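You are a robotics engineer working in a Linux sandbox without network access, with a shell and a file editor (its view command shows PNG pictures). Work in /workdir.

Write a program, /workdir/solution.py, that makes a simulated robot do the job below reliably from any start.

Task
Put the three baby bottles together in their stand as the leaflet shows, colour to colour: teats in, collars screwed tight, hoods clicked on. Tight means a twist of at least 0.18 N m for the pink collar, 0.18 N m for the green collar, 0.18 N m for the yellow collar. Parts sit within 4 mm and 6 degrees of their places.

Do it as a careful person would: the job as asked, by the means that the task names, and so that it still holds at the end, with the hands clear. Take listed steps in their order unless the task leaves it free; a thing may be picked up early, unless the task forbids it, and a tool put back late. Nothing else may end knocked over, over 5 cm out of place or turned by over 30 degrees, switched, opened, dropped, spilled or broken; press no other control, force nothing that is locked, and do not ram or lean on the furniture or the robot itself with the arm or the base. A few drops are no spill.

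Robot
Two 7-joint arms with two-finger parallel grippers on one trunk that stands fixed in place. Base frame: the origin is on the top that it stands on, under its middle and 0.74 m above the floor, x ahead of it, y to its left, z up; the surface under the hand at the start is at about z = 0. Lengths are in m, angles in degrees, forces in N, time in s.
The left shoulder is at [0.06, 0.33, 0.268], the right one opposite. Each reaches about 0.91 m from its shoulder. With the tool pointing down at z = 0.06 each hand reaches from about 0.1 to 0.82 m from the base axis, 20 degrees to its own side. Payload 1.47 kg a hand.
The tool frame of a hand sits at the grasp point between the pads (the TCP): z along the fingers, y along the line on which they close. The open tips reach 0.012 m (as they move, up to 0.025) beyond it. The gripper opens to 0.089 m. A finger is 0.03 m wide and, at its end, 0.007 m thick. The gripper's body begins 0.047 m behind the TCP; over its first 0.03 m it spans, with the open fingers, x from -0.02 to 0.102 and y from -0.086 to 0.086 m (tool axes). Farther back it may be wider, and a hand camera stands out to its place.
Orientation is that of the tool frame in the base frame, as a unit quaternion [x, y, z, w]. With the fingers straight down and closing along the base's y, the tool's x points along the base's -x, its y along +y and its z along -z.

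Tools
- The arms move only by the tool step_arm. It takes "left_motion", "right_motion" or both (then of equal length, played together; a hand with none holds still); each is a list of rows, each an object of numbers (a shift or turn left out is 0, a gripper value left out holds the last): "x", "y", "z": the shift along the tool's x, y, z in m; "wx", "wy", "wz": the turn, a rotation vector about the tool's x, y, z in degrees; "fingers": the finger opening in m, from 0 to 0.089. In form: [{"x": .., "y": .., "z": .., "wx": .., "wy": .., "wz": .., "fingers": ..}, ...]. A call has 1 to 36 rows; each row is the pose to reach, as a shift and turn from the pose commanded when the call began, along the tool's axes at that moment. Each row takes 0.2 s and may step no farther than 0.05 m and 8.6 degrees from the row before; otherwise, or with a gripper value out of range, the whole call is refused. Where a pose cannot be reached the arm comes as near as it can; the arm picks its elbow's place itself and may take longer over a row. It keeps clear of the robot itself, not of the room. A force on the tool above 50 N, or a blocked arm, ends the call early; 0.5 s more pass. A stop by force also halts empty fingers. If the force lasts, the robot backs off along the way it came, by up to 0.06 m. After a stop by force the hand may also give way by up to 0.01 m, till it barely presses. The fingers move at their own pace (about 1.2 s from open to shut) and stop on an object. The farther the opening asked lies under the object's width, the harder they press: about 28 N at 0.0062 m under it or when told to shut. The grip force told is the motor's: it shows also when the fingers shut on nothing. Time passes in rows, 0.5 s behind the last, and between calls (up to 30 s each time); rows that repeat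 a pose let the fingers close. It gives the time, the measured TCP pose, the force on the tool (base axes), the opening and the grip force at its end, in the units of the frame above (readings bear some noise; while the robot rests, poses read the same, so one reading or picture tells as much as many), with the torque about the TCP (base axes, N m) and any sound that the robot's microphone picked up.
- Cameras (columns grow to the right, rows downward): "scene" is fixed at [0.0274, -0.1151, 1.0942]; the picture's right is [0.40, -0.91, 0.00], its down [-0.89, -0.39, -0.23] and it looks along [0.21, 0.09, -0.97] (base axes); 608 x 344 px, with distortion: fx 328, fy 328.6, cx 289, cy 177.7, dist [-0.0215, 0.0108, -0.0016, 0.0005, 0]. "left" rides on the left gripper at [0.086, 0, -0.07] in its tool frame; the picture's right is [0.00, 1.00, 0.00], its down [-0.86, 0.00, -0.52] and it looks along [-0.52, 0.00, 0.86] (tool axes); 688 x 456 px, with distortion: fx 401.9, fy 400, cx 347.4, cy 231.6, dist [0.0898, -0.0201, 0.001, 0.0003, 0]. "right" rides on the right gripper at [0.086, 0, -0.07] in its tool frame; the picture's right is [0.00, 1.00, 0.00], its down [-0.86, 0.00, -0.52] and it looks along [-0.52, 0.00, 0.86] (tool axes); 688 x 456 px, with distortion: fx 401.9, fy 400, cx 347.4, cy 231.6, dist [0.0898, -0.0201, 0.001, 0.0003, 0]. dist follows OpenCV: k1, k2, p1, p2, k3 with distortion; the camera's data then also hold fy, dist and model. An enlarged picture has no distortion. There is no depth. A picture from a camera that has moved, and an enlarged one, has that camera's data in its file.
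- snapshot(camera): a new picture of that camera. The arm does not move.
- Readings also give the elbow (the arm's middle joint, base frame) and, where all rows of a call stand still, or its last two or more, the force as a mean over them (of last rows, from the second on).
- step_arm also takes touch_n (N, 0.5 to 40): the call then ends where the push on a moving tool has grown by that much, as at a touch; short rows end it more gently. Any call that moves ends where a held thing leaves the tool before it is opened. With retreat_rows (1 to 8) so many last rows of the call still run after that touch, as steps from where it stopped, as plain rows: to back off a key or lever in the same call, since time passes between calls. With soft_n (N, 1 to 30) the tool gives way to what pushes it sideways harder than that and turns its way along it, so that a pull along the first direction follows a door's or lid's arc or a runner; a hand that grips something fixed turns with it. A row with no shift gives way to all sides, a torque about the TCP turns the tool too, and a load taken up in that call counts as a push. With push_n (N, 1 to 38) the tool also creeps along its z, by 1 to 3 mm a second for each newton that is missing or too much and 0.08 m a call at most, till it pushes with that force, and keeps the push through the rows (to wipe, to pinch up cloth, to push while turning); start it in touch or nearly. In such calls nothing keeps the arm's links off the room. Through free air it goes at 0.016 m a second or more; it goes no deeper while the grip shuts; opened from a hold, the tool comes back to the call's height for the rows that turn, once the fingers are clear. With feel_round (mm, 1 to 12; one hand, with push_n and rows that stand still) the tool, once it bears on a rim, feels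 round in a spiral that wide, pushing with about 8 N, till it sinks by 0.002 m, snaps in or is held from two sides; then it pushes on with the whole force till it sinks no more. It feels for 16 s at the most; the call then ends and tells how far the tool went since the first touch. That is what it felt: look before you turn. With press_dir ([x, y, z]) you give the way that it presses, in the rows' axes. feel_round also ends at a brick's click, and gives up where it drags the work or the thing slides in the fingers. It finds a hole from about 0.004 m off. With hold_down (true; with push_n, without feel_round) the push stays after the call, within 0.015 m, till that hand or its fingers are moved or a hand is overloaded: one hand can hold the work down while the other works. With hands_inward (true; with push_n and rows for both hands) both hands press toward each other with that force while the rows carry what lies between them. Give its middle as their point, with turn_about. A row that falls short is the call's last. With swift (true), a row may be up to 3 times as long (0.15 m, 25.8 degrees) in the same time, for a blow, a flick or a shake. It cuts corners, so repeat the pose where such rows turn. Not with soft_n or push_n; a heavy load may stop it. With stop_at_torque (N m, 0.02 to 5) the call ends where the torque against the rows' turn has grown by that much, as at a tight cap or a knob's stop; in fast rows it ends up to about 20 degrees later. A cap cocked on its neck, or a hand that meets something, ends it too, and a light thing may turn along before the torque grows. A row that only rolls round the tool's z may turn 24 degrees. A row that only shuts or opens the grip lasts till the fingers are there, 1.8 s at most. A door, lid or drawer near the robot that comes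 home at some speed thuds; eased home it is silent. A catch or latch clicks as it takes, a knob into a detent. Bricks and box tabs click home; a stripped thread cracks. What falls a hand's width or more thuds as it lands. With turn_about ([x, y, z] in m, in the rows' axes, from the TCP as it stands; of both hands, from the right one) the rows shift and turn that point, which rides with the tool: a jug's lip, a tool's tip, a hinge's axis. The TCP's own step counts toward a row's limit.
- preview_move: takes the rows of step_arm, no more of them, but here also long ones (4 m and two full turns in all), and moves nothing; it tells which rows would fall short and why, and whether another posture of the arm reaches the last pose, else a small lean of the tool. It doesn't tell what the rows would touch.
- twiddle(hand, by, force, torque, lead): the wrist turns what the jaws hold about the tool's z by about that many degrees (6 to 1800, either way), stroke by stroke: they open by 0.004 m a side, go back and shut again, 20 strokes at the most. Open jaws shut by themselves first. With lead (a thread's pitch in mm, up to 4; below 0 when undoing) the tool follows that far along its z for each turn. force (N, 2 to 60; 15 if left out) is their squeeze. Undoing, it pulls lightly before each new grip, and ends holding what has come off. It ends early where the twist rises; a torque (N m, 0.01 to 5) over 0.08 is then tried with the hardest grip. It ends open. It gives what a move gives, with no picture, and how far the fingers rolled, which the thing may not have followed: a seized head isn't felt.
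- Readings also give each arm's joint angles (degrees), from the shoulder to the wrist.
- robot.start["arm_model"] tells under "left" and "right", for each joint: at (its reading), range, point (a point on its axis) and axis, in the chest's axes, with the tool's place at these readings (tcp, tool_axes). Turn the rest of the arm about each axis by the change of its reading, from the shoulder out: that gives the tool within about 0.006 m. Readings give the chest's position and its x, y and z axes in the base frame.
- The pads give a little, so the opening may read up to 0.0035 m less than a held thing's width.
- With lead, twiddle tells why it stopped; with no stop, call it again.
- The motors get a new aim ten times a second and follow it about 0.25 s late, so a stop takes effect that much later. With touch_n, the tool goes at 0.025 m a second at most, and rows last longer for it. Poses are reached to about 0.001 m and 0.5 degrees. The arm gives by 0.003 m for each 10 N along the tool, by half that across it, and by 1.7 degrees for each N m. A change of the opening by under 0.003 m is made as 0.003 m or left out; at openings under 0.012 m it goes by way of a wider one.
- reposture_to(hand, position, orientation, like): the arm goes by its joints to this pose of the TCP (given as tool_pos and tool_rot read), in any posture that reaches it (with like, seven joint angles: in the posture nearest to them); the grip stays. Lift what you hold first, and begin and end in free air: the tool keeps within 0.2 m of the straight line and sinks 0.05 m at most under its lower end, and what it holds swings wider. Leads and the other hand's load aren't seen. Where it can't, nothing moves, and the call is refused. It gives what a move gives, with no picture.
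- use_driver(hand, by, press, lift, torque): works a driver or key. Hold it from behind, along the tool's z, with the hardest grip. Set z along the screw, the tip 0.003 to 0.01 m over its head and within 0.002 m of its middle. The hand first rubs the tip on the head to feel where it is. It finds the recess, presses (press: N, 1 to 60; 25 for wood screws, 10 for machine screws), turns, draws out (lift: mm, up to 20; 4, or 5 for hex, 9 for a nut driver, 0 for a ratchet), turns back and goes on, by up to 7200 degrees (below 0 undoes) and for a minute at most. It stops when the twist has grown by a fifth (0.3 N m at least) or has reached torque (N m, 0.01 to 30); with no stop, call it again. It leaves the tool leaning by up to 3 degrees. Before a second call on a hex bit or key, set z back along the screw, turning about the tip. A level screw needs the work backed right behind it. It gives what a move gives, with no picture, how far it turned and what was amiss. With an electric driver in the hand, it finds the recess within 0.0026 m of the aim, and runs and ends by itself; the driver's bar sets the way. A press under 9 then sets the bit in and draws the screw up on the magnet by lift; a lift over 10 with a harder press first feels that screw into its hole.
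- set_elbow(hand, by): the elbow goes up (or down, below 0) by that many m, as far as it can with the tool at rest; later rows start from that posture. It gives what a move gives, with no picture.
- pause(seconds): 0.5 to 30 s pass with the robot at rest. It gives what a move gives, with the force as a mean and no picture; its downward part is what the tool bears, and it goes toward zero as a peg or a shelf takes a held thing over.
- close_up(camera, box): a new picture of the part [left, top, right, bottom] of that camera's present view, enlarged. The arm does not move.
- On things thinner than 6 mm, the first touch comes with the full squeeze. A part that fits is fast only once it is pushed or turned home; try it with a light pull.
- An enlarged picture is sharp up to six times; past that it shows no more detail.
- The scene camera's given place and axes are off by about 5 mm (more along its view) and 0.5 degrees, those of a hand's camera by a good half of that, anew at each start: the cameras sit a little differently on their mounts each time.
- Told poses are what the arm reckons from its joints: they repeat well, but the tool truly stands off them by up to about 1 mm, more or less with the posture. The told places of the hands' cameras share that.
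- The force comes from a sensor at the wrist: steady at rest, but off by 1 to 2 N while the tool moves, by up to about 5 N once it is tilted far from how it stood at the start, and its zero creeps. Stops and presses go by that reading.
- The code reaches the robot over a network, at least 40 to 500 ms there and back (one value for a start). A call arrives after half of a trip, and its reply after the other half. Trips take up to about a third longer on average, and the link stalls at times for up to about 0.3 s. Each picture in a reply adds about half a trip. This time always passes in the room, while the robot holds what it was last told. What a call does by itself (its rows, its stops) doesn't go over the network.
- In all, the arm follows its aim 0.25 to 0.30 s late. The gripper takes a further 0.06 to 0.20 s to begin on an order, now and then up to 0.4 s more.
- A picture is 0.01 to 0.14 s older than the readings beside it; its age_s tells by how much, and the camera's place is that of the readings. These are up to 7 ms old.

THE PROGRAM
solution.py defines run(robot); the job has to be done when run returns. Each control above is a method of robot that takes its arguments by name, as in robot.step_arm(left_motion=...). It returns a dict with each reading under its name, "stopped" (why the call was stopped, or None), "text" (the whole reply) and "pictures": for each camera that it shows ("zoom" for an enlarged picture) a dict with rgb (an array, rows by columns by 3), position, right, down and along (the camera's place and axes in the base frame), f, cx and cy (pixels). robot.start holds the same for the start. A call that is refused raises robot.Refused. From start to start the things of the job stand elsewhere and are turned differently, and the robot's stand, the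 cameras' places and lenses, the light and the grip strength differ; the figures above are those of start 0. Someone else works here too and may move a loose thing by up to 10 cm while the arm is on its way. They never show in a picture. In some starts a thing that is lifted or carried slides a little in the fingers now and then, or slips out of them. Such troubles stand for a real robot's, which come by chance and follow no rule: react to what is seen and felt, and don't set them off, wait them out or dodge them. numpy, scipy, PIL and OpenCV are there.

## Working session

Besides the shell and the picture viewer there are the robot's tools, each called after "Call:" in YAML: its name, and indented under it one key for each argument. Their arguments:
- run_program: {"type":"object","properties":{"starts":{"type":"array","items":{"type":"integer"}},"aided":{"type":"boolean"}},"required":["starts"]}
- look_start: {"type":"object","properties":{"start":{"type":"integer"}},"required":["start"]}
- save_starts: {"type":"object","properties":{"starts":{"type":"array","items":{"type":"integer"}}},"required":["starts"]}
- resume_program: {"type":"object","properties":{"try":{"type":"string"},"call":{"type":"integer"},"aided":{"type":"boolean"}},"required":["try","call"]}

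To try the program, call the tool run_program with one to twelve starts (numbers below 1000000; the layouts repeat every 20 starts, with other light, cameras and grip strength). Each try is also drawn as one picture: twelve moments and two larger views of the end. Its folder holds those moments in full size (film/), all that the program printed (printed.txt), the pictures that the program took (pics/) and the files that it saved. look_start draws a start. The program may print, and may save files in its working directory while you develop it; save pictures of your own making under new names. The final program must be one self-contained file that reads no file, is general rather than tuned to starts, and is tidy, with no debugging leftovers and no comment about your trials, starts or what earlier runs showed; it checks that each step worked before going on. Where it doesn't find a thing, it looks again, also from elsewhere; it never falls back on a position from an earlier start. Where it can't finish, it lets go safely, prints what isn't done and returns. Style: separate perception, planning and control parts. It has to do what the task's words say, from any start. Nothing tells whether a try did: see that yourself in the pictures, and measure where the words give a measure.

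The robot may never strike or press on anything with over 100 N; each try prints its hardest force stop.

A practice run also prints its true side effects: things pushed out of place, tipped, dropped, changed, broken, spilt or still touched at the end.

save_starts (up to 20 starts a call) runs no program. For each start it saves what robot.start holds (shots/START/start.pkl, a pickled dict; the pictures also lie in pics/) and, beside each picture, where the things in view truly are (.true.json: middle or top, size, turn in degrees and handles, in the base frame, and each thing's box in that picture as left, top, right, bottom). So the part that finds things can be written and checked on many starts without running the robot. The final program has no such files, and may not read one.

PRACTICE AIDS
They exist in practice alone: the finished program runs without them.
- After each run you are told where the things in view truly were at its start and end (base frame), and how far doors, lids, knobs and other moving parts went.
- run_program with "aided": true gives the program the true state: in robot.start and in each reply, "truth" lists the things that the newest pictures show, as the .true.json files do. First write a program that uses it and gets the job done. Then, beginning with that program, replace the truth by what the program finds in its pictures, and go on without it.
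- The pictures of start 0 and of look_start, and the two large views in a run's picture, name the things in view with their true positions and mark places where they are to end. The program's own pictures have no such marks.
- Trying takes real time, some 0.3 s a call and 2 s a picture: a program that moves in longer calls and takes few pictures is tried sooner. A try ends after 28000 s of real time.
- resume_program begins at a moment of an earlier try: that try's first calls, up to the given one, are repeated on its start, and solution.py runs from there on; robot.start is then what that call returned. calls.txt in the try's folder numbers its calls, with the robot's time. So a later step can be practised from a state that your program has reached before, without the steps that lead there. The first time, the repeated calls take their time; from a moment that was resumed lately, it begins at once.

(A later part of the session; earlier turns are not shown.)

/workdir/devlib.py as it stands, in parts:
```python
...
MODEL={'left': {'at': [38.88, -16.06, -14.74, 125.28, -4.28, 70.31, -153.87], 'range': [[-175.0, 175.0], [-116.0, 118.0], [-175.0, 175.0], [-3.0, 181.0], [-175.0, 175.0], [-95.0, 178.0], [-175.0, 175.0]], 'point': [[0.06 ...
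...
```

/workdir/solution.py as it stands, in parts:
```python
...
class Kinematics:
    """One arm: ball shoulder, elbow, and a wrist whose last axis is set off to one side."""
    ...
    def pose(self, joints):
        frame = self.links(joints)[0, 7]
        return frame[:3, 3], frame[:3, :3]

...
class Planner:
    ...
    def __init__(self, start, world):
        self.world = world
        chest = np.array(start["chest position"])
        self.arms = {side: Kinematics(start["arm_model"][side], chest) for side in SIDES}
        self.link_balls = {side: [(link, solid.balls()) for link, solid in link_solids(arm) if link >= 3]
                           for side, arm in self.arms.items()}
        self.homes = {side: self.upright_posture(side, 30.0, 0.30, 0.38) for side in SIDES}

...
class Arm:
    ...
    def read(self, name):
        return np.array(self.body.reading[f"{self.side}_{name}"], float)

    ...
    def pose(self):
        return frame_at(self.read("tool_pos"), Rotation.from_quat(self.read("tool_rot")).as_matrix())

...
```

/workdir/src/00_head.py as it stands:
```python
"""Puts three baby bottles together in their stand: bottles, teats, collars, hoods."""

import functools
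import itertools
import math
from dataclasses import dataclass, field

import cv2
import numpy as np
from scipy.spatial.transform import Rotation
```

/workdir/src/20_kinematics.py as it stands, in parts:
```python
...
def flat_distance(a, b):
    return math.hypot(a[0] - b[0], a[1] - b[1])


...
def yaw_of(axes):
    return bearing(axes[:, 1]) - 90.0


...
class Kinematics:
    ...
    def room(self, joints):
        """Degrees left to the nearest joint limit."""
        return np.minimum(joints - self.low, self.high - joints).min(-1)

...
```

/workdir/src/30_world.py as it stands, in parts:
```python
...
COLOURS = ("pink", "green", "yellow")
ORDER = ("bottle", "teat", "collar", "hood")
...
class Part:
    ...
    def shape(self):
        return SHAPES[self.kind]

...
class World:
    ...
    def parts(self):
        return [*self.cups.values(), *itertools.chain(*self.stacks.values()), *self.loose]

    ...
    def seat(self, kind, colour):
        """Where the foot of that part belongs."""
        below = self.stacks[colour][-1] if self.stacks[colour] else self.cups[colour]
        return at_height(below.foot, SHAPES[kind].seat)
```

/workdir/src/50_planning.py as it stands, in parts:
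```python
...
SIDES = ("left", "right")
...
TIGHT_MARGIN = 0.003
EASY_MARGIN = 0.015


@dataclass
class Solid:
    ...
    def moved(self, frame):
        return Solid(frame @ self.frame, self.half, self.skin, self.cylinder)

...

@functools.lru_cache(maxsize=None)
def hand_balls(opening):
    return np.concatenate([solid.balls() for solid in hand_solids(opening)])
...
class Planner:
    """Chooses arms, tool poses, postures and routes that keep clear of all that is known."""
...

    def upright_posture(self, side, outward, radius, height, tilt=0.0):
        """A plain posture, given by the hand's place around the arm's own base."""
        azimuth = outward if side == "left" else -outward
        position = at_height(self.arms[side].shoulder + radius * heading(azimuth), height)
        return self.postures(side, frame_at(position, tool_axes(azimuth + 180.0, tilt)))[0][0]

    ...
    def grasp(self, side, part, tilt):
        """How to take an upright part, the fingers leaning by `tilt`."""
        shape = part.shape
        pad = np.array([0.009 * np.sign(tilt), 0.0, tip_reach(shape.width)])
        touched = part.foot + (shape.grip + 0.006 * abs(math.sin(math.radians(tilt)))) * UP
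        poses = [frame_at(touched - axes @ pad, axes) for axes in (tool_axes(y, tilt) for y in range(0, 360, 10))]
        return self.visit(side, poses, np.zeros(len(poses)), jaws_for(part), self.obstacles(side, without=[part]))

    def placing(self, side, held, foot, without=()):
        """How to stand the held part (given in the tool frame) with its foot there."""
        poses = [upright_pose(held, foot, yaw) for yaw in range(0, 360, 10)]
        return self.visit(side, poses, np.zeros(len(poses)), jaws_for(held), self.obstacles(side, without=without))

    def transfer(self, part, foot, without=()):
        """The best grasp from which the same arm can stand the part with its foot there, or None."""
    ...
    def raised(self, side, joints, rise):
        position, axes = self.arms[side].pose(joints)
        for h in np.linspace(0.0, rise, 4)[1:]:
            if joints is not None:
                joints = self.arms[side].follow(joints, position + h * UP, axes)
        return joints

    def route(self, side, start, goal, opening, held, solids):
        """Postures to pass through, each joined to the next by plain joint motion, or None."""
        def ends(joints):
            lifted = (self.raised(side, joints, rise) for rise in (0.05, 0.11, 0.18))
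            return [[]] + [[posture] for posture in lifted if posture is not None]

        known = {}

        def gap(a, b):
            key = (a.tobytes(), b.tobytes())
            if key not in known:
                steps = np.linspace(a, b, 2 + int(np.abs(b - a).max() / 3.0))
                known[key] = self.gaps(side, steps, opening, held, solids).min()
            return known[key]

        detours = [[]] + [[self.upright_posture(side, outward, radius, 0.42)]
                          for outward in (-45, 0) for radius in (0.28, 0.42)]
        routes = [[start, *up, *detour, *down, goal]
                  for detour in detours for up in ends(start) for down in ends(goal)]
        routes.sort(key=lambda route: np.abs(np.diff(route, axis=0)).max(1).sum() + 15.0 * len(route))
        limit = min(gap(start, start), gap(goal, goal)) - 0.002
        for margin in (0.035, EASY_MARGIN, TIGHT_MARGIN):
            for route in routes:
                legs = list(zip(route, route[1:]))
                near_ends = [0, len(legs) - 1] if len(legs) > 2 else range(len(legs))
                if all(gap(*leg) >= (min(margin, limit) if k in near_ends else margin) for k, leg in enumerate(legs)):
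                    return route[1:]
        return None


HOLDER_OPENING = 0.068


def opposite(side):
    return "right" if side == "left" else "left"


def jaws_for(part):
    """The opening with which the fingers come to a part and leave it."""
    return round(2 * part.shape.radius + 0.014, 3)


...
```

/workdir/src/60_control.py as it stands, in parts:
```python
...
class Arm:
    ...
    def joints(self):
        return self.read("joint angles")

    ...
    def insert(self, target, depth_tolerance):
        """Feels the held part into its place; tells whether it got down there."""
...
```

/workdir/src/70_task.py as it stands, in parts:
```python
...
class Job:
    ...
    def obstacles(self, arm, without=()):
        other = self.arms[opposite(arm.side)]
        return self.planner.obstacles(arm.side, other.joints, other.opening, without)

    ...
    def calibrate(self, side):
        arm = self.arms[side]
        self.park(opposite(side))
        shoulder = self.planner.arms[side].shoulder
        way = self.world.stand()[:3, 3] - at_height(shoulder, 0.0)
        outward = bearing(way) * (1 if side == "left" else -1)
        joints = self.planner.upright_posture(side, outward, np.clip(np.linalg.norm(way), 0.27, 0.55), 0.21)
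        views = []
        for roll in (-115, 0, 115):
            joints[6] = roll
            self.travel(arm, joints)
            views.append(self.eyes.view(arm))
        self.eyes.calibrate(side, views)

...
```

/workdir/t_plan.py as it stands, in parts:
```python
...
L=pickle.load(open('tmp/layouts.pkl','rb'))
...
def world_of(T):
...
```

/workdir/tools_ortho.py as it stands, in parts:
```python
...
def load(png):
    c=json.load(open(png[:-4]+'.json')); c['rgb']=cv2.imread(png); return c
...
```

```bash
cd /workdir; cat dev_truth_eyes.py dev_tail.py t_plan.py
```

```text
class Eyes:
    def __init__(self, world): self.world=world
    def view(self, arm):
        arm.picture(); return dict(truth=DEV['truth'],pose=arm.pose)
    @staticmethod
    def part(t):
        n=t['name']; kind=n.split()[-1]
        return Part(kind,'beige' if kind=='teat' else n.split()[0],np.array([*t['centre'][:2],t['foot_top_z'][0]]))
    def things(self,v): return [(self.part(t),t) for t in v['truth'] if t['name'].split()[-1] in ORDER]
    def stand(self,v):
        for t in v['truth']:
            c=np.array([*t['centre'][:2],0.])
            if t['name']=='bottle stand':
                for k,col in enumerate(COLOURS): self.world.cups[col]=Part('cup',col,c+(k-1)*.09*heading(t['yaw']))
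            if t['name']=='leaflet':
                a=t['yaw']+90; self.world.leaflet=frame_at(c-.0965*heading(a),turns(UP,math.radians(a)))
    def survey(self, views):
        bad=False
        for v in views:
            self.stand(v)
            for p,t in self.things(v):
                if not any(q.kind==p.kind and flat_distance(p.foot,q.foot)<.01 for q in self.world.parts()):
                    self.world.loose.append(p)
                    if t['tilt']>5 or p.foot[2]>.002: print('ODD',t); bad=True
        if bad: raise Mishap('odd')
    def calibrate(self, side, views): pass
    def nearest(self,v,part):
        c=[(p,t) for p,t in self.things(v) if (p.kind,p.colour)==(part.kind,part.colour)]
        return min(c,key=lambda x:np.linalg.norm(x[0].foot-part.foot)) if c else (None,None)
    def locate(self,v,part):
        p,t=self.nearest(v,part)
        if p is None: return False
        part.foot=p.foot; return True
    def locate_held(self,v,held):
        p,t=self.nearest(v,held.moved(v['pose']))
        if p:
            q=p.moved(np.linalg.inv(v['pose']))
            if np.linalg.norm(q.foot-held.foot)>.002 or t['tilt']>1: print('SLID',held,(q.foot-held.foot).round(4),t['tilt']); held.foot=q.foot
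    def locate_stack(self,v,colour):
        self.stand(v)
        for part in self.world.stacks[colour]:
            p,t=self.nearest(v,part)
            if p: part.foot=p.foot


import pickle as _pickle, os as _os, time as _time, traceback as _tb
DEV={'truth':[],'n':0}
class _Spy:
    def __init__(s,robot):
        s.r=robot; s.start=robot.start; s.Refused=robot.Refused; s.log=open('trace.txt','w'); s.last=robot.start; s.pics=[]; s.n=0; s.seen={}
    def __getattr__(s,name):
        def f(**k):
            import inspect
            who='/'.join([x.function for x in inspect.stack(0)[1:7] if x.function not in('call','play','run','f','_run','<module>')][::-1])
            try: r=getattr(s.r,name)(**k)
            except s.Refused as e:
                print('REFUSED',name,who,e,{a:b for a,b in k.items() if 'motion' not in a},file=s.log,flush=True); raise
            s.n+=1
            if 'left_tool_pos' in r: s.last=r
            if r.get('pictures'):
                DEV['truth']=r.get('truth',[])
                for cam,p in r['pictures'].items():
                    s.pics.append(dict(n=s.n,who=who,cam=cam,data={a:b for a,b in p.items() if a!='rgb'},truth=r.get('truth'),reading={a:b for a,b in s.last.items() if a.startswith(('left_','right_'))}))
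                _pickle.dump(s.pics,open('pics.pkl','wb'))
            h=k.get('hand') or ('left' if 'left_motion' in k else 'right' if 'right_motion' in k else k.get('camera')) or s.h
            s.h=h
            if name!='snapshot' and h in('left','right'):
                R=Rotation.from_quat(r[h+'_tool_rot']).as_matrix()
                x=' dq %.0f'%np.abs(np.array(k['like'])-r[h+'_joint angles']).max() if 'like' in k else ''
                print(s.n,who,h[0],r[h+'_tool_pos'],'y%.0f'%wrap(yaw_of(R)),'F',r.get(h+'_mean force',r[h+'_contact_force']),'T',r[h+'_ft_torque'][2],'o',r[h+'_opening'],r[h+'_finger_force'],x,(r['stopped'] or '')[:110].replace('the force on the tool changed by as much as was asked; the commanded pose now lies','touch'),r.get('heard',''),[a for a in r if 'reach' in a] or '',file=s.log)
            else: print(s.n,who,name,file=s.log)
            for t in r.get('truth',[]):
                key=t['name']
                if key=='teat': continue
                old=s.seen.get(key)
                if old and (np.linalg.norm(np.array(old['centre'])-t['centre'])>.004 and t['foot_top_z'][0]<.003 or t['tilt']>8>old['tilt']):
                    print('   MOVED',key,old['centre'],t['centre'],t['yaw'],t['tilt'],file=s.log)
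                s.seen[key]=t
            s.log.flush()
            return r
        return f
_run=run
def run(robot):
    spy=_Spy(robot); spy.h='left'; DEV['spy']=spy
    _pickle.dump({k:v for k,v in robot.start.items() if k!='pictures'},open('start.pkl','wb'))
    _run(spy)
import pickle,time,sys
for f in('00_head','20_kinematics','30_world','50_planning'): exec(open(f'src/{f}.py').read())
np.set_printoptions(precision=3,suppress=True,linewidth=200)
L=pickle.load(open('tmp/layouts.pkl','rb'))
st=pickle.load(open('shots/0/start.pkl','rb'))
def world_of(T):
    w=World()
    for t in T:
        n=t['name']; c=np.array([*t['centre'][:2],0.])
        if n=='bottle stand':
            for k,col in enumerate(COLOURS): w.cups[col]=Part('cup',col,c+(k-1)*.09*heading(t['yaw']))
        elif n=='leaflet':
            a=t['yaw']+90; w.leaflet=frame_at(c-.0965*heading(a),turns(UP,math.radians(a)))
        elif n=='teat': w.loose.append(Part('teat','beige',c))
        elif n!='bud vase': w.loose.append(Part(n.split()[-1],n.split()[0],c))
    if w.leaflet is None: w.leaflet=frame_at([.64,0,0])
    return w
if __name__=='__main__':
  for s in map(int,sys.argv[1:]):
    w=world_of(L[s]); P=Planner(st,w); out=[]; t0=time.time()
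    for kind in ORDER:
        for col in COLOURS:
            c=[p for p in w.loose if p.kind==kind and (kind=='teat' or p.colour==col)]
            foot=w.seat(kind,col)
            if c:
                p=c[0]; g=P.transfer(p,foot,w.stacks[col])
                if g is None: out.append(f'NONE {p} {p.foot[:2]}')
                else:
                    tilt=math.degrees(math.acos(min(1,-g.pose[2,2])))
                    if tilt>1 or g.cost>2: out.append(f'{p} {p.foot[:2]} {g.side[0]} tilt {tilt:.0f} cost {g.cost:.1f}')
                w.loose.remove(p)
            w.stacks[col].append(Part(kind,col,foot))
            if kind=='collar':
                r=P.screwing(col)
                if r is None: out.append(f'NOSCREW {col}')
                else:
                    h,t,k=r; out.append(f'{col[0]}:{h.side[0]} yaw {yaw_of(h.pose[:3,:3]):.0f} slope {math.degrees(math.asin(-h.pose[2,2])):.0f} c {h.cost:.1f}+{t.cost:.1f} st {k}')
    print(s,'%.0fs'%(time.time()-t0),'; '.join(out),flush=True)
```

```bash
cd /workdir; cat tools_view.py tools_ortho.py; ls runs/024_start1/pics | head -20; ls runs/024_start1/pics | wc -l; python3 -c "
import pickle
P=pickle.load(open('runs/024_start1/pics.pkl','rb'))
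for i,p in enumerate(P): print(i,p['n'],p['who'],p['cam'],end=' | ')
print(P[0]['data']); print(P[0]['truth'][:2])
"
```

```text
import cv2, numpy as np, sys
def montage(files, cols, out, scale=1.0):
    ims=[cv2.imread(f) if isinstance(f,str) else f for f in files]
    h=max(i.shape[0] for i in ims); w=max(i.shape[1] for i in ims)
    rows=(len(ims)+cols-1)//cols
    M=np.zeros((rows*h,cols*w,3),np.uint8)
    for k,i in enumerate(ims):
        M[(k//cols)*h:(k//cols)*h+i.shape[0],(k%cols)*w:(k%cols)*w+i.shape[1]]=i
    if scale!=1: M=cv2.resize(M,None,fx=scale,fy=scale,interpolation=cv2.INTER_AREA if scale<1 else cv2.INTER_CUBIC)
    cv2.imwrite(out,M)
if __name__=='__main__':
    montage(sys.argv[4:],int(sys.argv[2]),sys.argv[1],float(sys.argv[3]))
import cv2,json,numpy as np,sys
def load(png):
    c=json.load(open(png[:-4]+'.json')); c['rgb']=cv2.imread(png); return c
def proj(c,P):
    d=np.asarray(P,float)-c['position']; z=d@np.array(c['along']); x=d@np.array(c['right'])/z; y=d@np.array(c['down'])/z
    k1,k2,p1,p2,k3=c.get('dist',[0]*5); r=x*x+y*y; f=1+k1*r+k2*r*r
    u=c['cx']+c['f']*(x*f+2*p1*x*y+p2*(r+2*x*x)); v=c['cy']+c.get('fy',c['f'])*(y*f+p1*(r+2*y*y)+2*p2*x*y)
    return np.stack([np.where((z>0)&(r<2),u,-9),v],-1)
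def ortho(c,z=0,res=.003):
    X,Y=np.meshgrid(np.arange(1.0,-.3,-res),np.arange(1.1,-1.1,-res),indexing='ij')
    uv=proj(c,np.stack([X,Y,0*X+z],-1)).astype(np.float32)
    o=cv2.remap(c['rgb'],uv[...,0],uv[...,1],cv2.INTER_LINEAR)
    for y in np.arange(-1,1.01,.2): cv2.putText(o,'%.1f'%y,(int((1.1-y)/res)-10,12),0,.4,(0,255,255)); cv2.line(o,(int((1.1-y)/res),15),(int((1.1-y)/res),900),(0,160,160),1)
    for x in np.arange(-.2,1,.2): cv2.putText(o,'%.1f'%x,(0,int((1-x)/res)),0,.4,(0,255,255))
    return o
000_left.json
000_left.png
000_right.json
000_right.png
000_scene.json
000_scene.png
009_left.json
009_left.png
011_left.json
011_left.png
014_left.json
014_left.png
016_left.json
016_left.png
020_right.json
020_right.png
022_right.json
022_right.png
024_right.json
024_right.png
134
0 7 survey/view/picture left | 1 9 survey/view/picture left | 2 11 survey/view/picture left | 3 13 survey/view/picture left | 4 16 survey/view/picture right | 5 18 survey/view/picture right | 6 20 survey/view/picture right | 7 22 survey/view/picture right | 8 25 calibrate/view/picture left | 9 27 calibrate/view/picture left | 10 29 calibrate/view/picture left | 11 33 calibrate/view/picture right | 12 35 calibrate/view/picture right | 13 37 calibrate/view/picture right | 14 40 fit/pick/view/picture right | 15 46 fit/place/view/picture right | 16 53 fit/place/view/picture right | 17 58 fit/pick/view/picture left | 18 64 fit/place/view/picture left | 19 72 fit/place/view/picture left | 20 75 fit/pick/view/picture left | 21 83 fit/place/view/picture left | 22 91 fit/place/view/picture left | 23 95 fit/pick/view/picture left | 24 101 fit/place/view/picture left | 25 108 fit/place/view/picture left | 26 114 fit/pick/view/picture right | 27 121 fit/place/view/picture right | 28 128 fit/place/view/picture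 right | 29 132 fit/pick/view/picture left | 30 140 fit/place/view/picture left | 31 148 fit/place/view/picture left | 32 153 fit/pick/view/picture right | 33 167 recover/survey/view/picture left | 34 169 recover/survey/view/picture left | 35 171 recover/survey/view/picture left | 36 173 recover/survey/view/picture left | 37 176 recover/survey/view/picture right | 38 178 recover/survey/view/picture right | 39 180 recover/survey/view/picture right | 40 182 recover/survey/view/picture right | 41 185 fit/pick/view/picture right | 42 193 fit/place/view/picture right | 43 200 fit/place/view/picture right | 44 213 fit/screw/view/picture right | 45 261 fit/pick/view/picture right | 46 269 fit/place/view/picture right | 47 276 fit/place/view/picture right | 48 280 fit/screw/set_aside/pick/view/picture right | 49 286 fit/screw/set_aside/view/picture right | 50 305 fit/screw/view/picture right | 51 352 fit/pick/view/picture right | 52 359 fit/place/view/picture right | 53 380 fit/place/view/picture right | 54 392 fit/screw/view/picture left | 55 459 fit/pick/view/picture right | 56 466 fit/place/view/picture right | 57 490 fit/place/view/picture right | 58 494 fit/pick/view/picture right | 59 501 fit/place/view/picture right | 60 524 fit/place/view/picture right | 61 528 fit/pick/view/picture right | 62 536 fit/place/view/picture right | 63 553 fit/place/view/picture right | {'position': array([0.3076, 0.0346, 0.4495]), 'right': array([-0.7644, -0.6447, -0.0035]), 'down': array([-0.5531,  0.6529,  0.5173]), 'along': array([-0.3312,  0.3975, -0.8557]), 'f': 401.9, 'cx': 347.4, 'cy': 231.6, 'fy': 400.0, 'dist': array([ 0.0898, -0.0201,  0.001 ,  0.0003,  0.    ]), 'model': 'radial', 'age_s': 0.026}
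[{'name': 'bottle stand', 'centre': [0.413, -0.158, 0.02], 'size': [0.27, 0.084, 0.04], 'yaw': -90.0, 'tilt': 0, 'foot_top_z': [0.0, 0.04]}, {'name': 'pink baby bottle', 'centre': [0.523, 0.098, 0.056], 'size': [0.052, 0.052, 0.112], 'yaw': 92.0, 'tilt': 0, 'foot_top_z': [0.0, 0.112]}]
```

```bash
cd /workdir; python3 tools_view.py tmp/m.png 2 1.0 $(ls runs/024_start1/pics/*.png | sed -n 4,7p);  python3 tools_view.py tmp/m2.png 2 1.0 $(ls runs/024_start1/pics/*.png | sed -n 8,11p)
```

```text
(no output)
```

View /workdir/tmp/m.png

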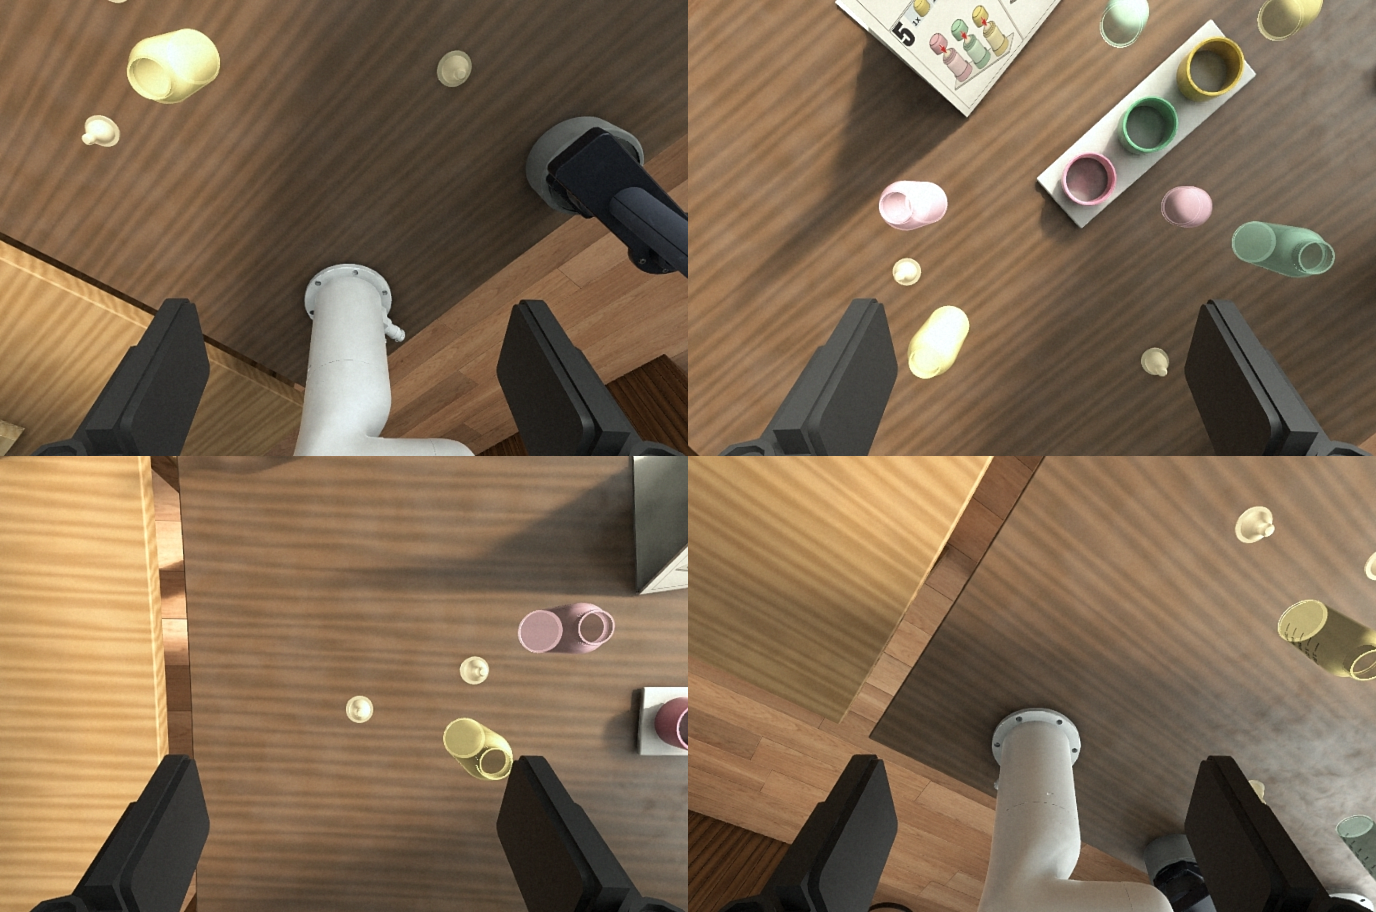

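View /workdir/tmp/m2.png

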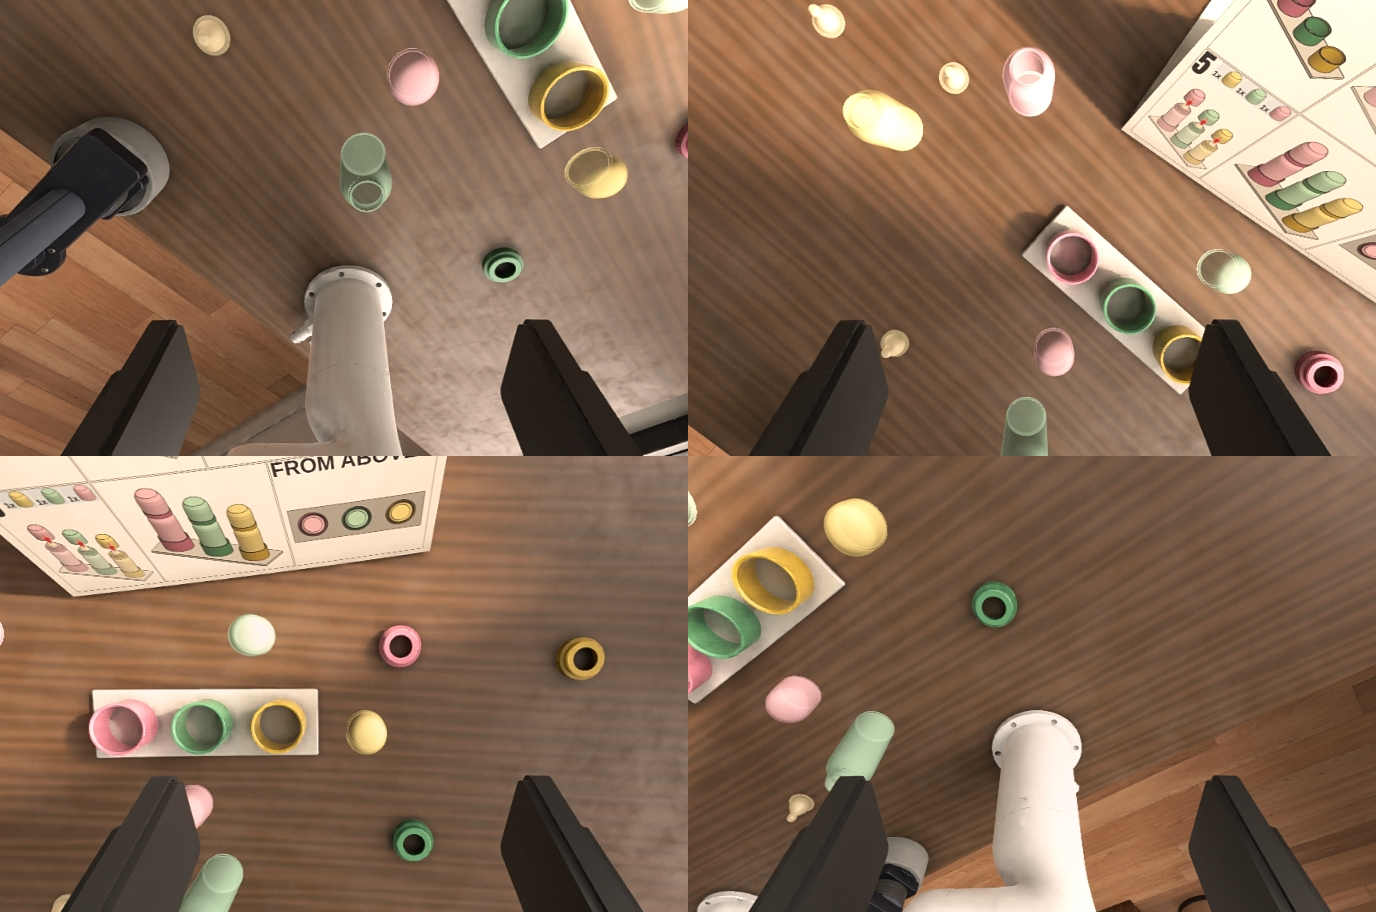

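```bash
cd /workdir; tail -n 12 runs/024_start3/trace.txt | cut -c1-420; echo; tail -n 5 runs/024_start2/trace.txt | cut -c1-300; grep -n "left_joint" -m1 runs/024_start3/calls.txt | head -2; tail -3 runs/024_start3/calls.txt | cut -c1-400
```

```text
74 fit/pick/travel/reposture l [0.496, 0.1289, 0.284] y-179 F [1.5, 0.0, -0.2] T -0.08 o 0.066 0.1  dq 2   
75 fit/pick/travel/reposture l [0.4791, 0.3514, 0.2526] y-77 F [1.3, 0.9, -0.6] T -0.05 o 0.066 0.0  dq 0   
76 fit/pick/travel/reposture l [0.2276, 0.353, 0.1697] y-20 F [0.3, -0.1, -0.1] T 0.01 o 0.066 0.1  dq 1   
77 fit/pick/view/picture snapshot
78 fit/pick/settle_at/move l [0.2283, 0.3526, 0.1427] y-20 F [0.1, -0.3, 0.3] T 0.02 o 0.066 0.0    
79 pick/settle_at/shift/move l [0.2276, 0.3538, 0.1426] y-20 F [0.0, 0.1, 0.2] T 0.01 o 0.066 0.0    
80 fit/pick/shift/move l [0.2274, 0.3531, 0.0795] y-20 F [0.2, -0.2, 0.2] T 0.01 o 0.066 0.0    
81 fit/pick/fingers l [0.2275, 0.3531, 0.08] y-20 F [0.07, -0.12, 0.71] T 0.01 o 0.05 25.1    
82 fit/pick/shift/move l [0.2275, 0.3537, 0.1697] y-20 F [-0.1, -0.1, -0.2] T 0.01 o 0.05 25.5    
83 fit/place/travel/reposture l [0.4975, 0.325, 0.2584] y-75 F [1.3, 0.8, -0.7] T -0.05 o 0.05 25.2  dq 2   
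   MOVED yellow baby bottle [0.227, 0.353, 0.146] [0.516, 0.325, 0.243] 59.0 50
REFUSED reposture_to fit/place/travel/reposture it found no way there; nothing moved {'hand': 'left', 'position': [0.5020859705069387, 0.060719155700963034, 0.28774856004700367], 'like': [41.435246078880525, -14.457088851453058, -10.178022449566775, 138.92869649575462, 53.8575011174279, 16.685495572192004, -3.963076504504839], 'orientation': [0.9092565498543235, 0.09999947301206627, 0.21049996912004115, 0.34488026175

141 recover/survey/travel/reposture r [0.4594, -0.3306, 0.4003] y-180 F [-0.2, 0.0, -0.1] T 0.0 o 0.0887 0.1  dq 0   
142 recover/survey/view/picture snapshot
143 recover/survey/travel/reposture r [0.2892, -0.4908, 0.38] y145 F [-0.4, 0.0, -0.3] T 0.02 o 0.0887 0.0  dq 0   
144 recover/survey/view/picture snapshot
145 fit/pick/fingers l [0.2893, 0.4906, 0.3797] y-145 F [-0.03, 0.08, -0.17] T 0.0 o 0.0657 0.0    
81 131.2 s step_arm
82 132.7 s step_arm
83 134.9 s reposture_to
```

```bash
cd /workdir; cat mk.sh; cat devlib.py | head -60; grep REFUSED runs/024_start3/trace.txt | cut -c300-600
```

```text
#!/bin/bash
cat /workdir/src/00_head.py /workdir/src/20_kinematics.py /workdir/devlib.py - > /workdir/solution.py
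import numpy as np, os, sys, pickle, json
from scipy.spatial.transform import Rotation as Rot
np.set_printoptions(precision=4,suppress=True,linewidth=200)
def pose(r,h): return np.array(r[h+'_tool_pos']), Rot.from_quat(r[h+'_tool_rot'])
def down(yaw, tilt=0): return Rot.from_euler('z',yaw,degrees=True)*Rot.from_euler('y',-tilt,degrees=True)*Rot.from_quat([0,1,0,0])
S={}
def brief(r,h,tag=''):
    extra={k:v for k,v in r.items() if not (k.startswith('left_') or k.startswith('right_') or k.startswith('chest') or k.startswith('stopped') or k in('text','truth','pictures','time') or 'joints allow' in k)}
    R=Rot.from_quat(r[h+'_tool_rot']).as_matrix()
    print(tag,'t',r.get('time'),h[0],r[h+'_tool_pos'],'yaw %.1f'%np.degrees(np.arctan2(-R[1,0],-R[0,0])),'F',r[h+'_contact_force'],'T',r[h+'_ft_torque'],'o',r[h+'_opening'],r[h+'_finger_force'],('STOP '+r['stopped'][:150]) if r['stopped'] else '',extra or '')
def move(robot,h,p,R,f=None,step=.04,hold=0,tag='',**kw):
    p0,R0=pose(S['r'],h)
    d=R0.inv().apply(np.array(p)-p0); w=(R0.inv()*R).as_rotvec(degrees=True)
    n=int(max(1,np.ceil(np.linalg.norm(d)/step),np.ceil(np.linalg.norm(w)/8)))
    rows=[dict(zip(['x','y','z','wx','wy','wz'],map(float,np.r_[d,w]*k/n))) for k in range(1,n+1)]
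    rows+=[dict(rows[-1]) for _ in range(hold)]
    if f is not None:
        for r in rows: r['fingers']=f
    S['r']=robot.step_arm(**{h+'_motion':rows},**kw)
    brief(S['r'],h,'MOVE %s %s'%(tag,np.round(p,4)))
    return S['r']
def rel(robot,h,rows,tag='',**kw):
    S['r']=robot.step_arm(**{h+'_motion':rows},**kw)
    brief(S['r'],h,'REL '+tag); return S['r']
def grip(robot,h,f): return rel(robot,h,[dict(fingers=f)],'grip %.4f'%f)
def camera(h):
    p,R=pose(S['r'],h); M=R.as_matrix()
    return dict(position=p+M@[.086,0,-.07],right=M@[0,1,0],down=M@[-.856,0,-.517],along=M@[-.517,0,.856],f=401.9,cx=347.4,cy=231.6)
def proj(c,P):
    d=np.array(P)-c['position']; z=d@c['along']
    return np.array([c['cx']+c['f']*(d@c['right'])/z,c['cy']+c['f']*(d@c['down'])/z]),z
def zoom(robot,h,P,size):
    (u,v),z=proj(camera(h),P); s=max(401.9*size/z/2,38)
    box=[u-1.5*s,v-s,u+1.5*s,v+s]
    box=[int(max(0,box[0])),int(max(0,box[1])),int(min(688,box[2])),int(min(456,box[3]))]
    r=robot.close_up(camera=h,box=box); print('ZOOM',box,r['text']); return r
def truth(r,name): return [t for t in r['truth'] if t['name']==name]
def ptruth(r,*names):
    for t in r.get('truth',[]):
        if any(n in t['name'] for n in names) and (t['foot_top_z'][0]>.002 or 'stand' in t['name'] or t['tilt']>2): print('   TRUE',t['name'],t['centre'],t['yaw'],t['tilt'],t['foot_top_z'],{k:v for k,v in t.items() if k not in('box','name','centre','yaw','tilt','foot_top_z','size')} or '')
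def fk(m,q):
    R=np.eye(3); t=np.zeros(3); pts=[]; axs=[]
    for p,a,d in zip(np.array(m['point']),np.array(m['axis']),np.radians(np.array(q)-m['at'])):
        pts.append(R@p+t); axs.append(R@a)
        Q=Rot.from_rotvec(a/np.linalg.norm(a)*d).as_matrix()
        t=t+R@(p-Q@p); R=R@Q
    return R@np.array(m['tcp'])+t+[0,0,.268], R@np.array(m['tool_axes']).T, np.array(pts)+[0,0,.268], np.array(axs)
def ik(m,h,p,R,q0=None):
    sg=1 if h=='right' else -1
    az=np.degrees(np.arctan2(p[1]+sg*.33,p[0]-.06))
    if q0 is None:
        x=R.as_matrix()[:,0]; 
        q0=np.array([sg*az,0,0,110,0,70,0.])
        yaw=np.degrees(np.arctan2(x[1],x[0]))
        q0[6]=sg*((az-yaw+180)%360-180)
    q=np.array(q0,float); lo,hi=np.array(m['range']).T
    for it in range(200):
        P,M,pts,axs=fk(m,q)
        e=np.r_[np.array(p)-P,(R*Rot.from_matrix(M).inv()).as_rotvec()*.3]
        J=np.r_[np.cross(axs,P-pts).T,axs.T*.3]
2192004, -3.963076504504839], 'orientation': [0.9092565498543235, 0.09999947301206627, 0.21049996912004115, 0.34488026175004993]}
```

```bash
cd /workdir; ./mk.sh <<'E'
def run(robot):
    st=pickle.load(open('/workdir/runs/024_start3/start.pkl','rb')) if os.path.exists('/workdir/runs/024_start3/start.pkl') else None
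    r=robot.start; print(r['left_joint angles'], st is not None)
    K=Kinematics(MODEL,np.array([0,0,.268]))
    q0=np.array(r['left_joint angles']); q1=np.array([41.4,-14.5,-10.2,138.9,53.9,16.7,-4.0])
    def go(q,like=True):
        p,A=K.pose(q)
        try:
            r=robot.reposture_to(hand='left',position=p.tolist(),orientation=Rot.from_matrix(A).as_quat().tolist(),**({'like':q.tolist()} if like else {}))
            print('ok',q.round(0),np.array(r['left_joint angles']).round(0),r['left_tool_pos'],r['text'][:100].replace('\n',' '))
        except robot.Refused as e: print('refused',q.round(0),p,e)
    for f in (1,.75,.5,.25,.5,.75,1,1.25,1.5,2): go(q0+f*(q1-q0))
E
python3 - <<'E'
import pickle
st=pickle.load(open('/workdir/runs/024_start3/start.pkl','rb'))
s=open('/workdir/solution.py').read()
open('/workdir/solution.py','w').write(s+'\nMODEL='+repr(st['arm_model']['left'])+'\n')
print(st['arm_model']['left']['range'])
E
```

```text
[[-175.0, 175.0], [-116.0, 118.0], [-175.0, 175.0], [-3.0, 181.0], [-175.0, 175.0], [-95.0, 178.0], [-175.0, 175.0]]
```

Call:
resume_program:
  try: "024_start3"
  call: 83
  aided: true

```text
start 3: the program ran to its end; ended at 144 s after 10 calls; force stops 0; side effects: feed bottle yellow is still touched; picture: runs/025_start3/film.png
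truly, at the start (base frame, m): bottle stand middle [0.365, 0.131, 0.02], turned -90.0 degrees; pink baby bottle middle [0.467, 0.199, 0.056], turned -160.0 degrees; teat middle [0.058, 0.227, 0.019], turned 106.0 degrees; green baby bottle middle [0.399, 0.458, 0.056], turned -149.0 degrees; teat middle [0.199, 0.11, 0.019], turned 8.0 degrees; yellow baby bottle middle [0.228, 0.353, 0.056], turned 108.0 degrees; teat middle [0.289, 0.464, 0.019], turned 92.0 degrees; pink collar middle [0.265, 0.245, 0.009], turned -148.0 degrees; pink hood middle [0.114, -0.1, 0.023], turned -153.0 degrees; green collar middle [0.373, -0.165, 0.009], turned -130.0 degrees; green hood middle [0.228, -0.038, 0.023], turned 109.0 degrees; yellow collar middle [0.467, 0.103, 0.009], turned 20.0 degrees; yellow hood middle [0.332, -0.072, 0.023], turned -76.0 degrees; leaflet middle [0.646, 0.077, 0.133], turned -99.0 degrees
truly, at the end (base frame, m): bottle stand middle [0.365, 0.131, 0.02], turned -90.0 degrees; pink baby bottle middle [0.366, 0.222, 0.064], turned -160.0 degrees; teat middle [0.058, 0.227, 0.019], turned 106.0 degrees; green baby bottle middle [0.365, 0.131, 0.064], turned 141.0 degrees; teat middle [0.199, 0.11, 0.019], turned 8.0 degrees; yellow baby bottle middle [0.369, 0.039, 0.159], turned -102.0 degrees; teat middle [0.289, 0.464, 0.019], turned 92.0 degrees; pink collar middle [0.265, 0.245, 0.009], turned -148.0 degrees; pink hood middle [0.114, -0.1, 0.023], turned -153.0 degrees; green collar middle [0.373, -0.165, 0.009], turned -130.0 degrees; green hood middle [0.228, -0.038, 0.023], turned 109.0 degrees; yellow collar middle [0.467, 0.103, 0.009], turned 20.0 degrees; yellow hood middle [0.332, -0.072, 0.023], turned -76.0 degrees; leaflet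 middle [0.646, 0.077, 0.133], turned -99.0 degrees
[37.6, -22.7, -18.6, 145.7, 108.1, -19.8, -1.2] True
refused [ 41. -14. -10. 139.  54.  17.  -4.] [0.5024 0.0613 0.2883] it found no way there; nothing moved
refused [ 40. -17. -12. 141.  67.   8.  -3.] [0.5314 0.1197 0.3016] it found no way there; nothing moved
refused [ 40. -19. -14. 142.  81.  -2.  -3.] [0.5426 0.19   0.3007] it found no way there; nothing moved
ok [ 39. -21. -16. 144.  95. -11.  -2.] [ 37. -20. -15. 143.  98. -10.  -5.] [0.5318, 0.2611, 0.2855] time: 136.4 left_tool_pos: [0.5318, 0.2611, 0.2855] left_tool_rot: [0.69, 0.559, 0.275, 0.368] left_
ok [ 40. -19. -14. 142.  81.  -2.  -3.] [ 38. -18. -12. 142.  81.  -1.  -2.] [0.5423, 0.1894, 0.3006] time: 137.6 left_tool_pos: [0.5423, 0.1894, 0.3006] left_tool_rot: [0.781, 0.412, 0.27, 0.383] left_
ok [ 40. -17. -12. 141.  67.   8.  -3.] [ 38. -16. -10. 140.  70.   8.  -5.] [0.5316, 0.1196, 0.3019] time: 138.8 left_tool_pos: [0.5316, 0.1196, 0.3019] left_tool_rot: [0.854, 0.258, 0.247, 0.379] left
ok [ 41. -14. -10. 139.  54.  17.  -4.] [ 42. -14. -10. 139.  54.  17.  -4.] [0.5026, 0.0606, 0.2884] time: 139.9 left_tool_pos: [0.5026, 0.0606, 0.2884] left_tool_rot: [0.909, 0.097, 0.211, 0.346] left
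ok [ 42. -12.  -8. 137.  40.  26.  -5.] [ 41. -13.  -7. 137.  41.  26.  -5.] [0.4628, 0.0226, 0.2643] time: 141.0 left_tool_pos: [0.4628, 0.0226, 0.2643] left_tool_rot: [0.941, -0.053, 0.166, 0.291] lef
ok [ 43. -10.  -6. 136.  27.  35.  -5.] [ 41. -10.  -3. 136.  28.  35.  -6.] [0.4219, 0.0067, 0.233] time: 142.2 left_tool_pos: [0.4219, 0.0067, 0.233] left_tool_rot: [0.951, -0.195, 0.114, 0.213] left
ok [ 45.  -6.  -2. 132.  -0.  53.  -7.] [ 41.  -6.   2. 132.   0.  53.  -7.] [0.3681, 0.0399, 0.1822] time: 143.6 left_tool_pos: [0.3681, 0.0399, 0.1822] left_tool_rot: [0.905, -0.425, 0.008, 0.003] lef
```

```bash
cd /workdir; python3 - <<'E'
import re
s=open('src/50_planning.py').read()
a=s.index('    def route(self'); b=s.index('HOLDER_OPENING = 0.068')
s=s[:a]+'''    def route(self, side, start, goal, opening, held, solids):
        """Postures to pass through, each joined to the next by plain joint motion, or None."""
        def gaps(joints):
            return self.gaps(side, joints, opening, held, solids)

        arm, chance = self.arms[side], np.random.default_rng(0)
        lifted = [self.raised(side, joints, rise) for joints in (start, goal) for rise in (0.05, 0.11, 0.18)]
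        nodes = np.array([start, goal] + [joints for joints in lifted if joints is not None]
                         + [self.upright_posture(side, outward, radius, 0.42)
                            for outward in (-45, 0, 45) for radius in (0.28, 0.42)])
        roomy = np.r_[np.minimum(gaps(nodes[:2]) - 0.002, ROOMY_MARGIN), np.full(200, ROOMY_MARGIN)]
        tolls = {}

        def toll(a, b):
            gap = gaps(np.linspace(nodes[a], nodes[b], 2 + int(np.abs(nodes[a] - nodes[b]).max() / 3.0))).min()
            wanted = min(roomy[a], roomy[b])
            return math.inf if gap < min(wanted, TIGHT_MARGIN) else 8000.0 * max(wanted - gap, 0.0)

        for spread in (15.0, 25.0, 40.0, 60.0):
            path = shortest_path(nodes, toll, tolls)
            if path:
                return list(nodes[path[1:]])
            picks = chance.integers(len(nodes), size=(2, 200))
            extra = (nodes[picks[0]] + chance.random((200, 1)) * (nodes[picks[1]] - nodes[picks[0]])
                     + chance.normal(0.0, spread, (200, 7)))
            extra = extra[arm.room(extra) > 5.0]
            nodes = np.r_[nodes, extra[gaps(extra) > EASY_MARGIN][:25]]
        return None


def shortest_path(nodes, toll, tolls):
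    """From the first posture to the second; a leg's toll is worked out only when the leg is tried."""
    costs = np.abs(nodes[:, None] - nodes).max(2) + 15.0
    while True:
        total = costs.copy()
        for (a, b), extra in tolls.items():
            total[a, b] = total[b, a] = costs[a, b] + extra
        before, path = dijkstra(total, indices=0, return_predecessors=True)[1], [1]
        while path[0] > 0:
            path.insert(0, int(before[path[0]]))
        if path[0] < 0:
            return None
        untried = [leg for leg in map(tuple, np.sort([path[:-1], path[1:]], 0).T) if leg not in tolls]
        if not untried:
            return path
        tolls.update((leg, toll(*leg)) for leg in untried)


'''+s[b:]
s=s.replace("EASY_MARGIN = 0.015\n","EASY_MARGIN = 0.015\nROOMY_MARGIN = 0.035\n")
s=s.replace("    def upright_posture(self","    @functools.lru_cache(maxsize=None)\n    def upright_posture(self")
open('src/50_planning.py','w').write(s)
s=open('src/00_head.py').read()
s=s.replace("from scipy.spatial","from scipy.sparse.csgraph import dijkstra\nfrom scipy.spatial")
open('src/00_head.py','w').write(s)
s=open('src/70_task.py').read()
s=s.replace("np.clip(np.linalg.norm(way), 0.27, 0.55), 0.21)","np.clip(np.linalg.norm(way), 0.27, 0.55), 0.21).copy()")
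open('src/70_task.py','w').write(s)
E
cat > t_route.py <<'E'
from t_plan import *
for s in map(int,sys.argv[1:]):
    w=world_of(L[s]); P=Planner(st,w); out=[]; t0=time.time()
    v=[t for t in L[s] if t['name']=='bud vase']
    if v: out.append('vase %.2f'%min(flat_distance(v[0]['centre'],p.foot) for p in w.parts()))
    for kind in ORDER:
        for col in COLOURS:
            c=[p for p in w.loose if p.kind==kind and (kind=='teat' or p.colour==col)]
            foot=w.seat(kind,col)
            if c:
                p=c[0]; g=P.transfer(p,foot,w.stacks[col])
                if g is None: out.append(f'NONE {p} {p.foot[:2]}'); w.loose.remove(p)
                else:
                    t1=time.time()
                    r1=P.route(g.side,P.homes[g.side],g.above,jaws_for(p),None,P.obstacles(g.side))
                    w.loose.remove(p); held=p.moved(np.linalg.inv(g.pose)); v=P.placing(g.side,held,foot,w.stacks[col])
                    r2=P.route(g.side,g.above,v.above,p.shape.width,held,P.obstacles(g.side))
                    n=[r and len(r) for r in (r1,r2)]
                    if None in n or max(n)>2 or time.time()-t1>3: out.append(f'{p} {p.foot[:2]} {g.side[0]} {n} {time.time()-t1:.0f}s {g.above.round()}')
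            w.stacks[col].append(Part(kind,col,foot))
    print(s,'%.0fs'%(time.time()-t0),'; '.join(out),flush=True)
E
(python3 t_route.py 0 1 2 3 4 5 6 7 8 9 > tmp/a.txt 2>&1 &  python3 t_route.py 10 11 12 13 14 15 16 17 18 19 > tmp/b.txt 2>&1; wait); cat tmp/a.txt tmp/b.txt
```

```text
0 9s 
1 8s green collar [ 0.261 -0.413] r [3, 3] 2s [  53.   76. -112.  157. -115.  -85.   14.]
2 25s vase 0.41; yellow bottle [0.058 0.499] l [2, 3] 18s [-45. -32. -30. 152. 161. -57.  -2.]
3 10s 
4 8s 
5 8s 
6 9s yellow bottle [0.376 0.241] l [1, 3] 0s [ 16. -24.  -0. 150.  -0.  54.  -4.]
7 7s 
8 7s 
9 6s 
10 7s 
11 8s 
12 7s vase 0.40
13 10s 
14 7s 
15 9s 
16 10s green collar [ 0.246 -0.368] r [3, 3] 2s [  65.   79. -115.  163. -117.  -87.    1.]
17 9s yellow bottle [0.464 0.196] l [1, 3] 0s [ 18.  -4.   0. 132.   0.  52.  -2.]
18 8s 
19 11s green hood [ 0.105 -0.184] r [2, 3] 2s [  24.  -31.   33.  160. -158.  -49.    9.]
```

```bash
cd /workdir; cat > tmp/t.py <<'E'
from t_plan import *
for s,name in((1,'green collar'),(2,'yellow bottle'),(19,'green hood')):
    w=world_of(L[s]); P=Planner(st,w)
    p=[p for p in w.loose if str(p)==name][0]
    w.loose=[q for q in w.loose if ORDER.index(q.kind)>=ORDER.index(p.kind)]
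    for side in SIDES:
        for tilt in(0,-12,12,-24,24,-36,36):
            g=P.grasp(side,p,tilt)
            if g: print(s,name,side,tilt,'%.1f'%g.cost,g.joints.round(),'yaw %.0f'%yaw_of(g.pose[:3,:3]),P.gaps(side,g.joints,jaws_for(p),None,P.obstacles(side,without=[p])))
K=P.arms['right']; print(K.points, K.tool)
E
PYTHONPATH=. python3 tmp/t.py
```

```text
Traceback (most recent call last):
  File "/workdir/tmp/t.py", line 1, in <module>
    from t_plan import *
  File "/workdir/t_plan.py", line 2, in <module>
    for f in('00_head','20_kinematics','30_world','50_planning'): exec(open(f'src/{f}.py').read())
                                                                  ~~~~^^^^^^^^^^^^^^^^^^^^^^^^^^^^
  File "<string>", line 8, in <module>
ModuleNotFoundError: No module named 'cv2'
```

```bash
cd /workdir; cp tmp/t.py t_tmp.py; python3 t_tmp.py
```

```text
1 green collar left -24 0.4 [ 66.  62.  11.  63.   4.  34. -33.] yaw 80 [0.019]
1 green collar left 24 0.6 [ 69.  74.   2.  38.  23.  58. 109.] yaw -130 [0.019]
1 green collar left -36 0.4 [ 61.  58.  17.  81.  -1.   9. -23.] yaw 90 [0.019]
1 green collar left 36 0.6 [66. 67.  2. 53. 41. 49. 93.] yaw -130 [0.019]
1 green collar right 0 1.7 [ 51.  75. -91. 162. -96. -76.  10.] yaw -120 [0.02]
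1 green collar right -12 0.8 [ -23.  -15.   -3.  171.    7.   35. -162.] yaw -50 [0.02]
1 green collar right 12 0.3 [-25. -14.   3. 170.   1.  36.  -2.] yaw -200 [0.02]
1 green collar right -24 0.7 [-10.  -9.   1. 166. -26.  43. 154.] yaw 40 [0.019]
1 green collar right 24 0.2 [-24.  -4.  -3. 159.   7.  48.   7.] yaw -220 [0.019]
1 green collar right -36 0.8 [  3.  -7.   2. 167. -46.  47. 155.] yaw 70 [0.019]
1 green collar right 36 0.2 [-24.   8.   3. 147.  -1.  61.  -0.] yaw -200 [0.019]
2 yellow bottle left 0 1.3 [-42. -18. -39. 159. 161. -36.  -5.] yaw 60 [0.032]
2 yellow bottle left -12 1.0 [-66. -12.  -1. 160. 160. -36. -60.] yaw -10 [0.035]
2 yellow bottle left 12 1.1 [-66. -21.  -1. 166. 158. -32.  80.] yaw -230 [0.036]
2 yellow bottle left -24 0.7 [-75. -29.  -3. 169. -13.  63. 161.] yaw 50 [0.046]
2 yellow bottle left 24 0.2 [-80. -27.  -0. 167.  -9.  63. -15.] yaw -120 [0.036]
2 yellow bottle left -36 0.6 [-62. -23.   2. 167. -24.  66. 155.] yaw 20 [0.06]
2 yellow bottle left 36 0.2 [-69. -16.   1. 162. -17.  68. -17.] yaw -140 [0.027]
19 green hood left -12 1.9 [ 74.  24.   9. 122.  15.  31. -81.] yaw 30 [0.029]
19 green hood left 12 1.2 [ 82.  22.   2. 127.  12.  20. 143.] yaw -110 [0.016]
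19 green hood left -24 0.6 [  75.   25.    3.  120.   38.   38. -113.] yaw 20 [0.029]
19 green hood left 24 0.4 [ 75.  25.   3. 120.  38.  38.  67.] yaw -160 [0.029]
19 green hood left -36 0.6 [  68.   34.    5.  107.   38.   59. -134.] yaw 0 [0.029]
19 green hood left 36 0.4 [ 68.  34.   5. 107.  38.  59.  46.] yaw -180 [0.029]
19 green hood right 0 1.4 [  17.  -10.   48.  164. -161.  -25.   17.] yaw 30 [0.029]
19 green hood right -12 0.9 [  45.   -3.    0.  163. -155.  -27.   42.] yaw -20 [0.023]
19 green hood right 12 1.1 [  39.  -10.    0.  169. -148.  -23. -120.] yaw -230 [0.024]
19 green hood right -24 0.8 [  28.    7.   -1.  161. -147.  -34.   17.] yaw -20 [0.023]
19 green hood right 24 0.3 [ 64. -20.   1. 172.   8.  51.   9.] yaw -130 [0.029]
19 green hood right -36 0.7 [  50.  -12.   -5.  169.   23.   56. -163.] yaw 10 [0.029]
19 green hood right 36 0.1 [ 64.  -5.  -1. 161.   8.  60.   6.] yaw -130 [0.024]
[[ 0.06  -0.33   0.268]
 [ 0.06  -0.33   0.268]
 [ 0.06  -0.33   0.561]
 [ 0.113 -0.33   0.561]
 [ 0.035 -0.33   0.903]
 [ 0.035 -0.33   0.903]
 [-0.041 -0.33   1.   ]] [[-1.     0.     0.    -0.041]
 [-0.    -1.    -0.    -0.33 ]
 [ 0.    -0.     1.     1.15 ]
 [ 0.     0.     0.     1.   ]]
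```

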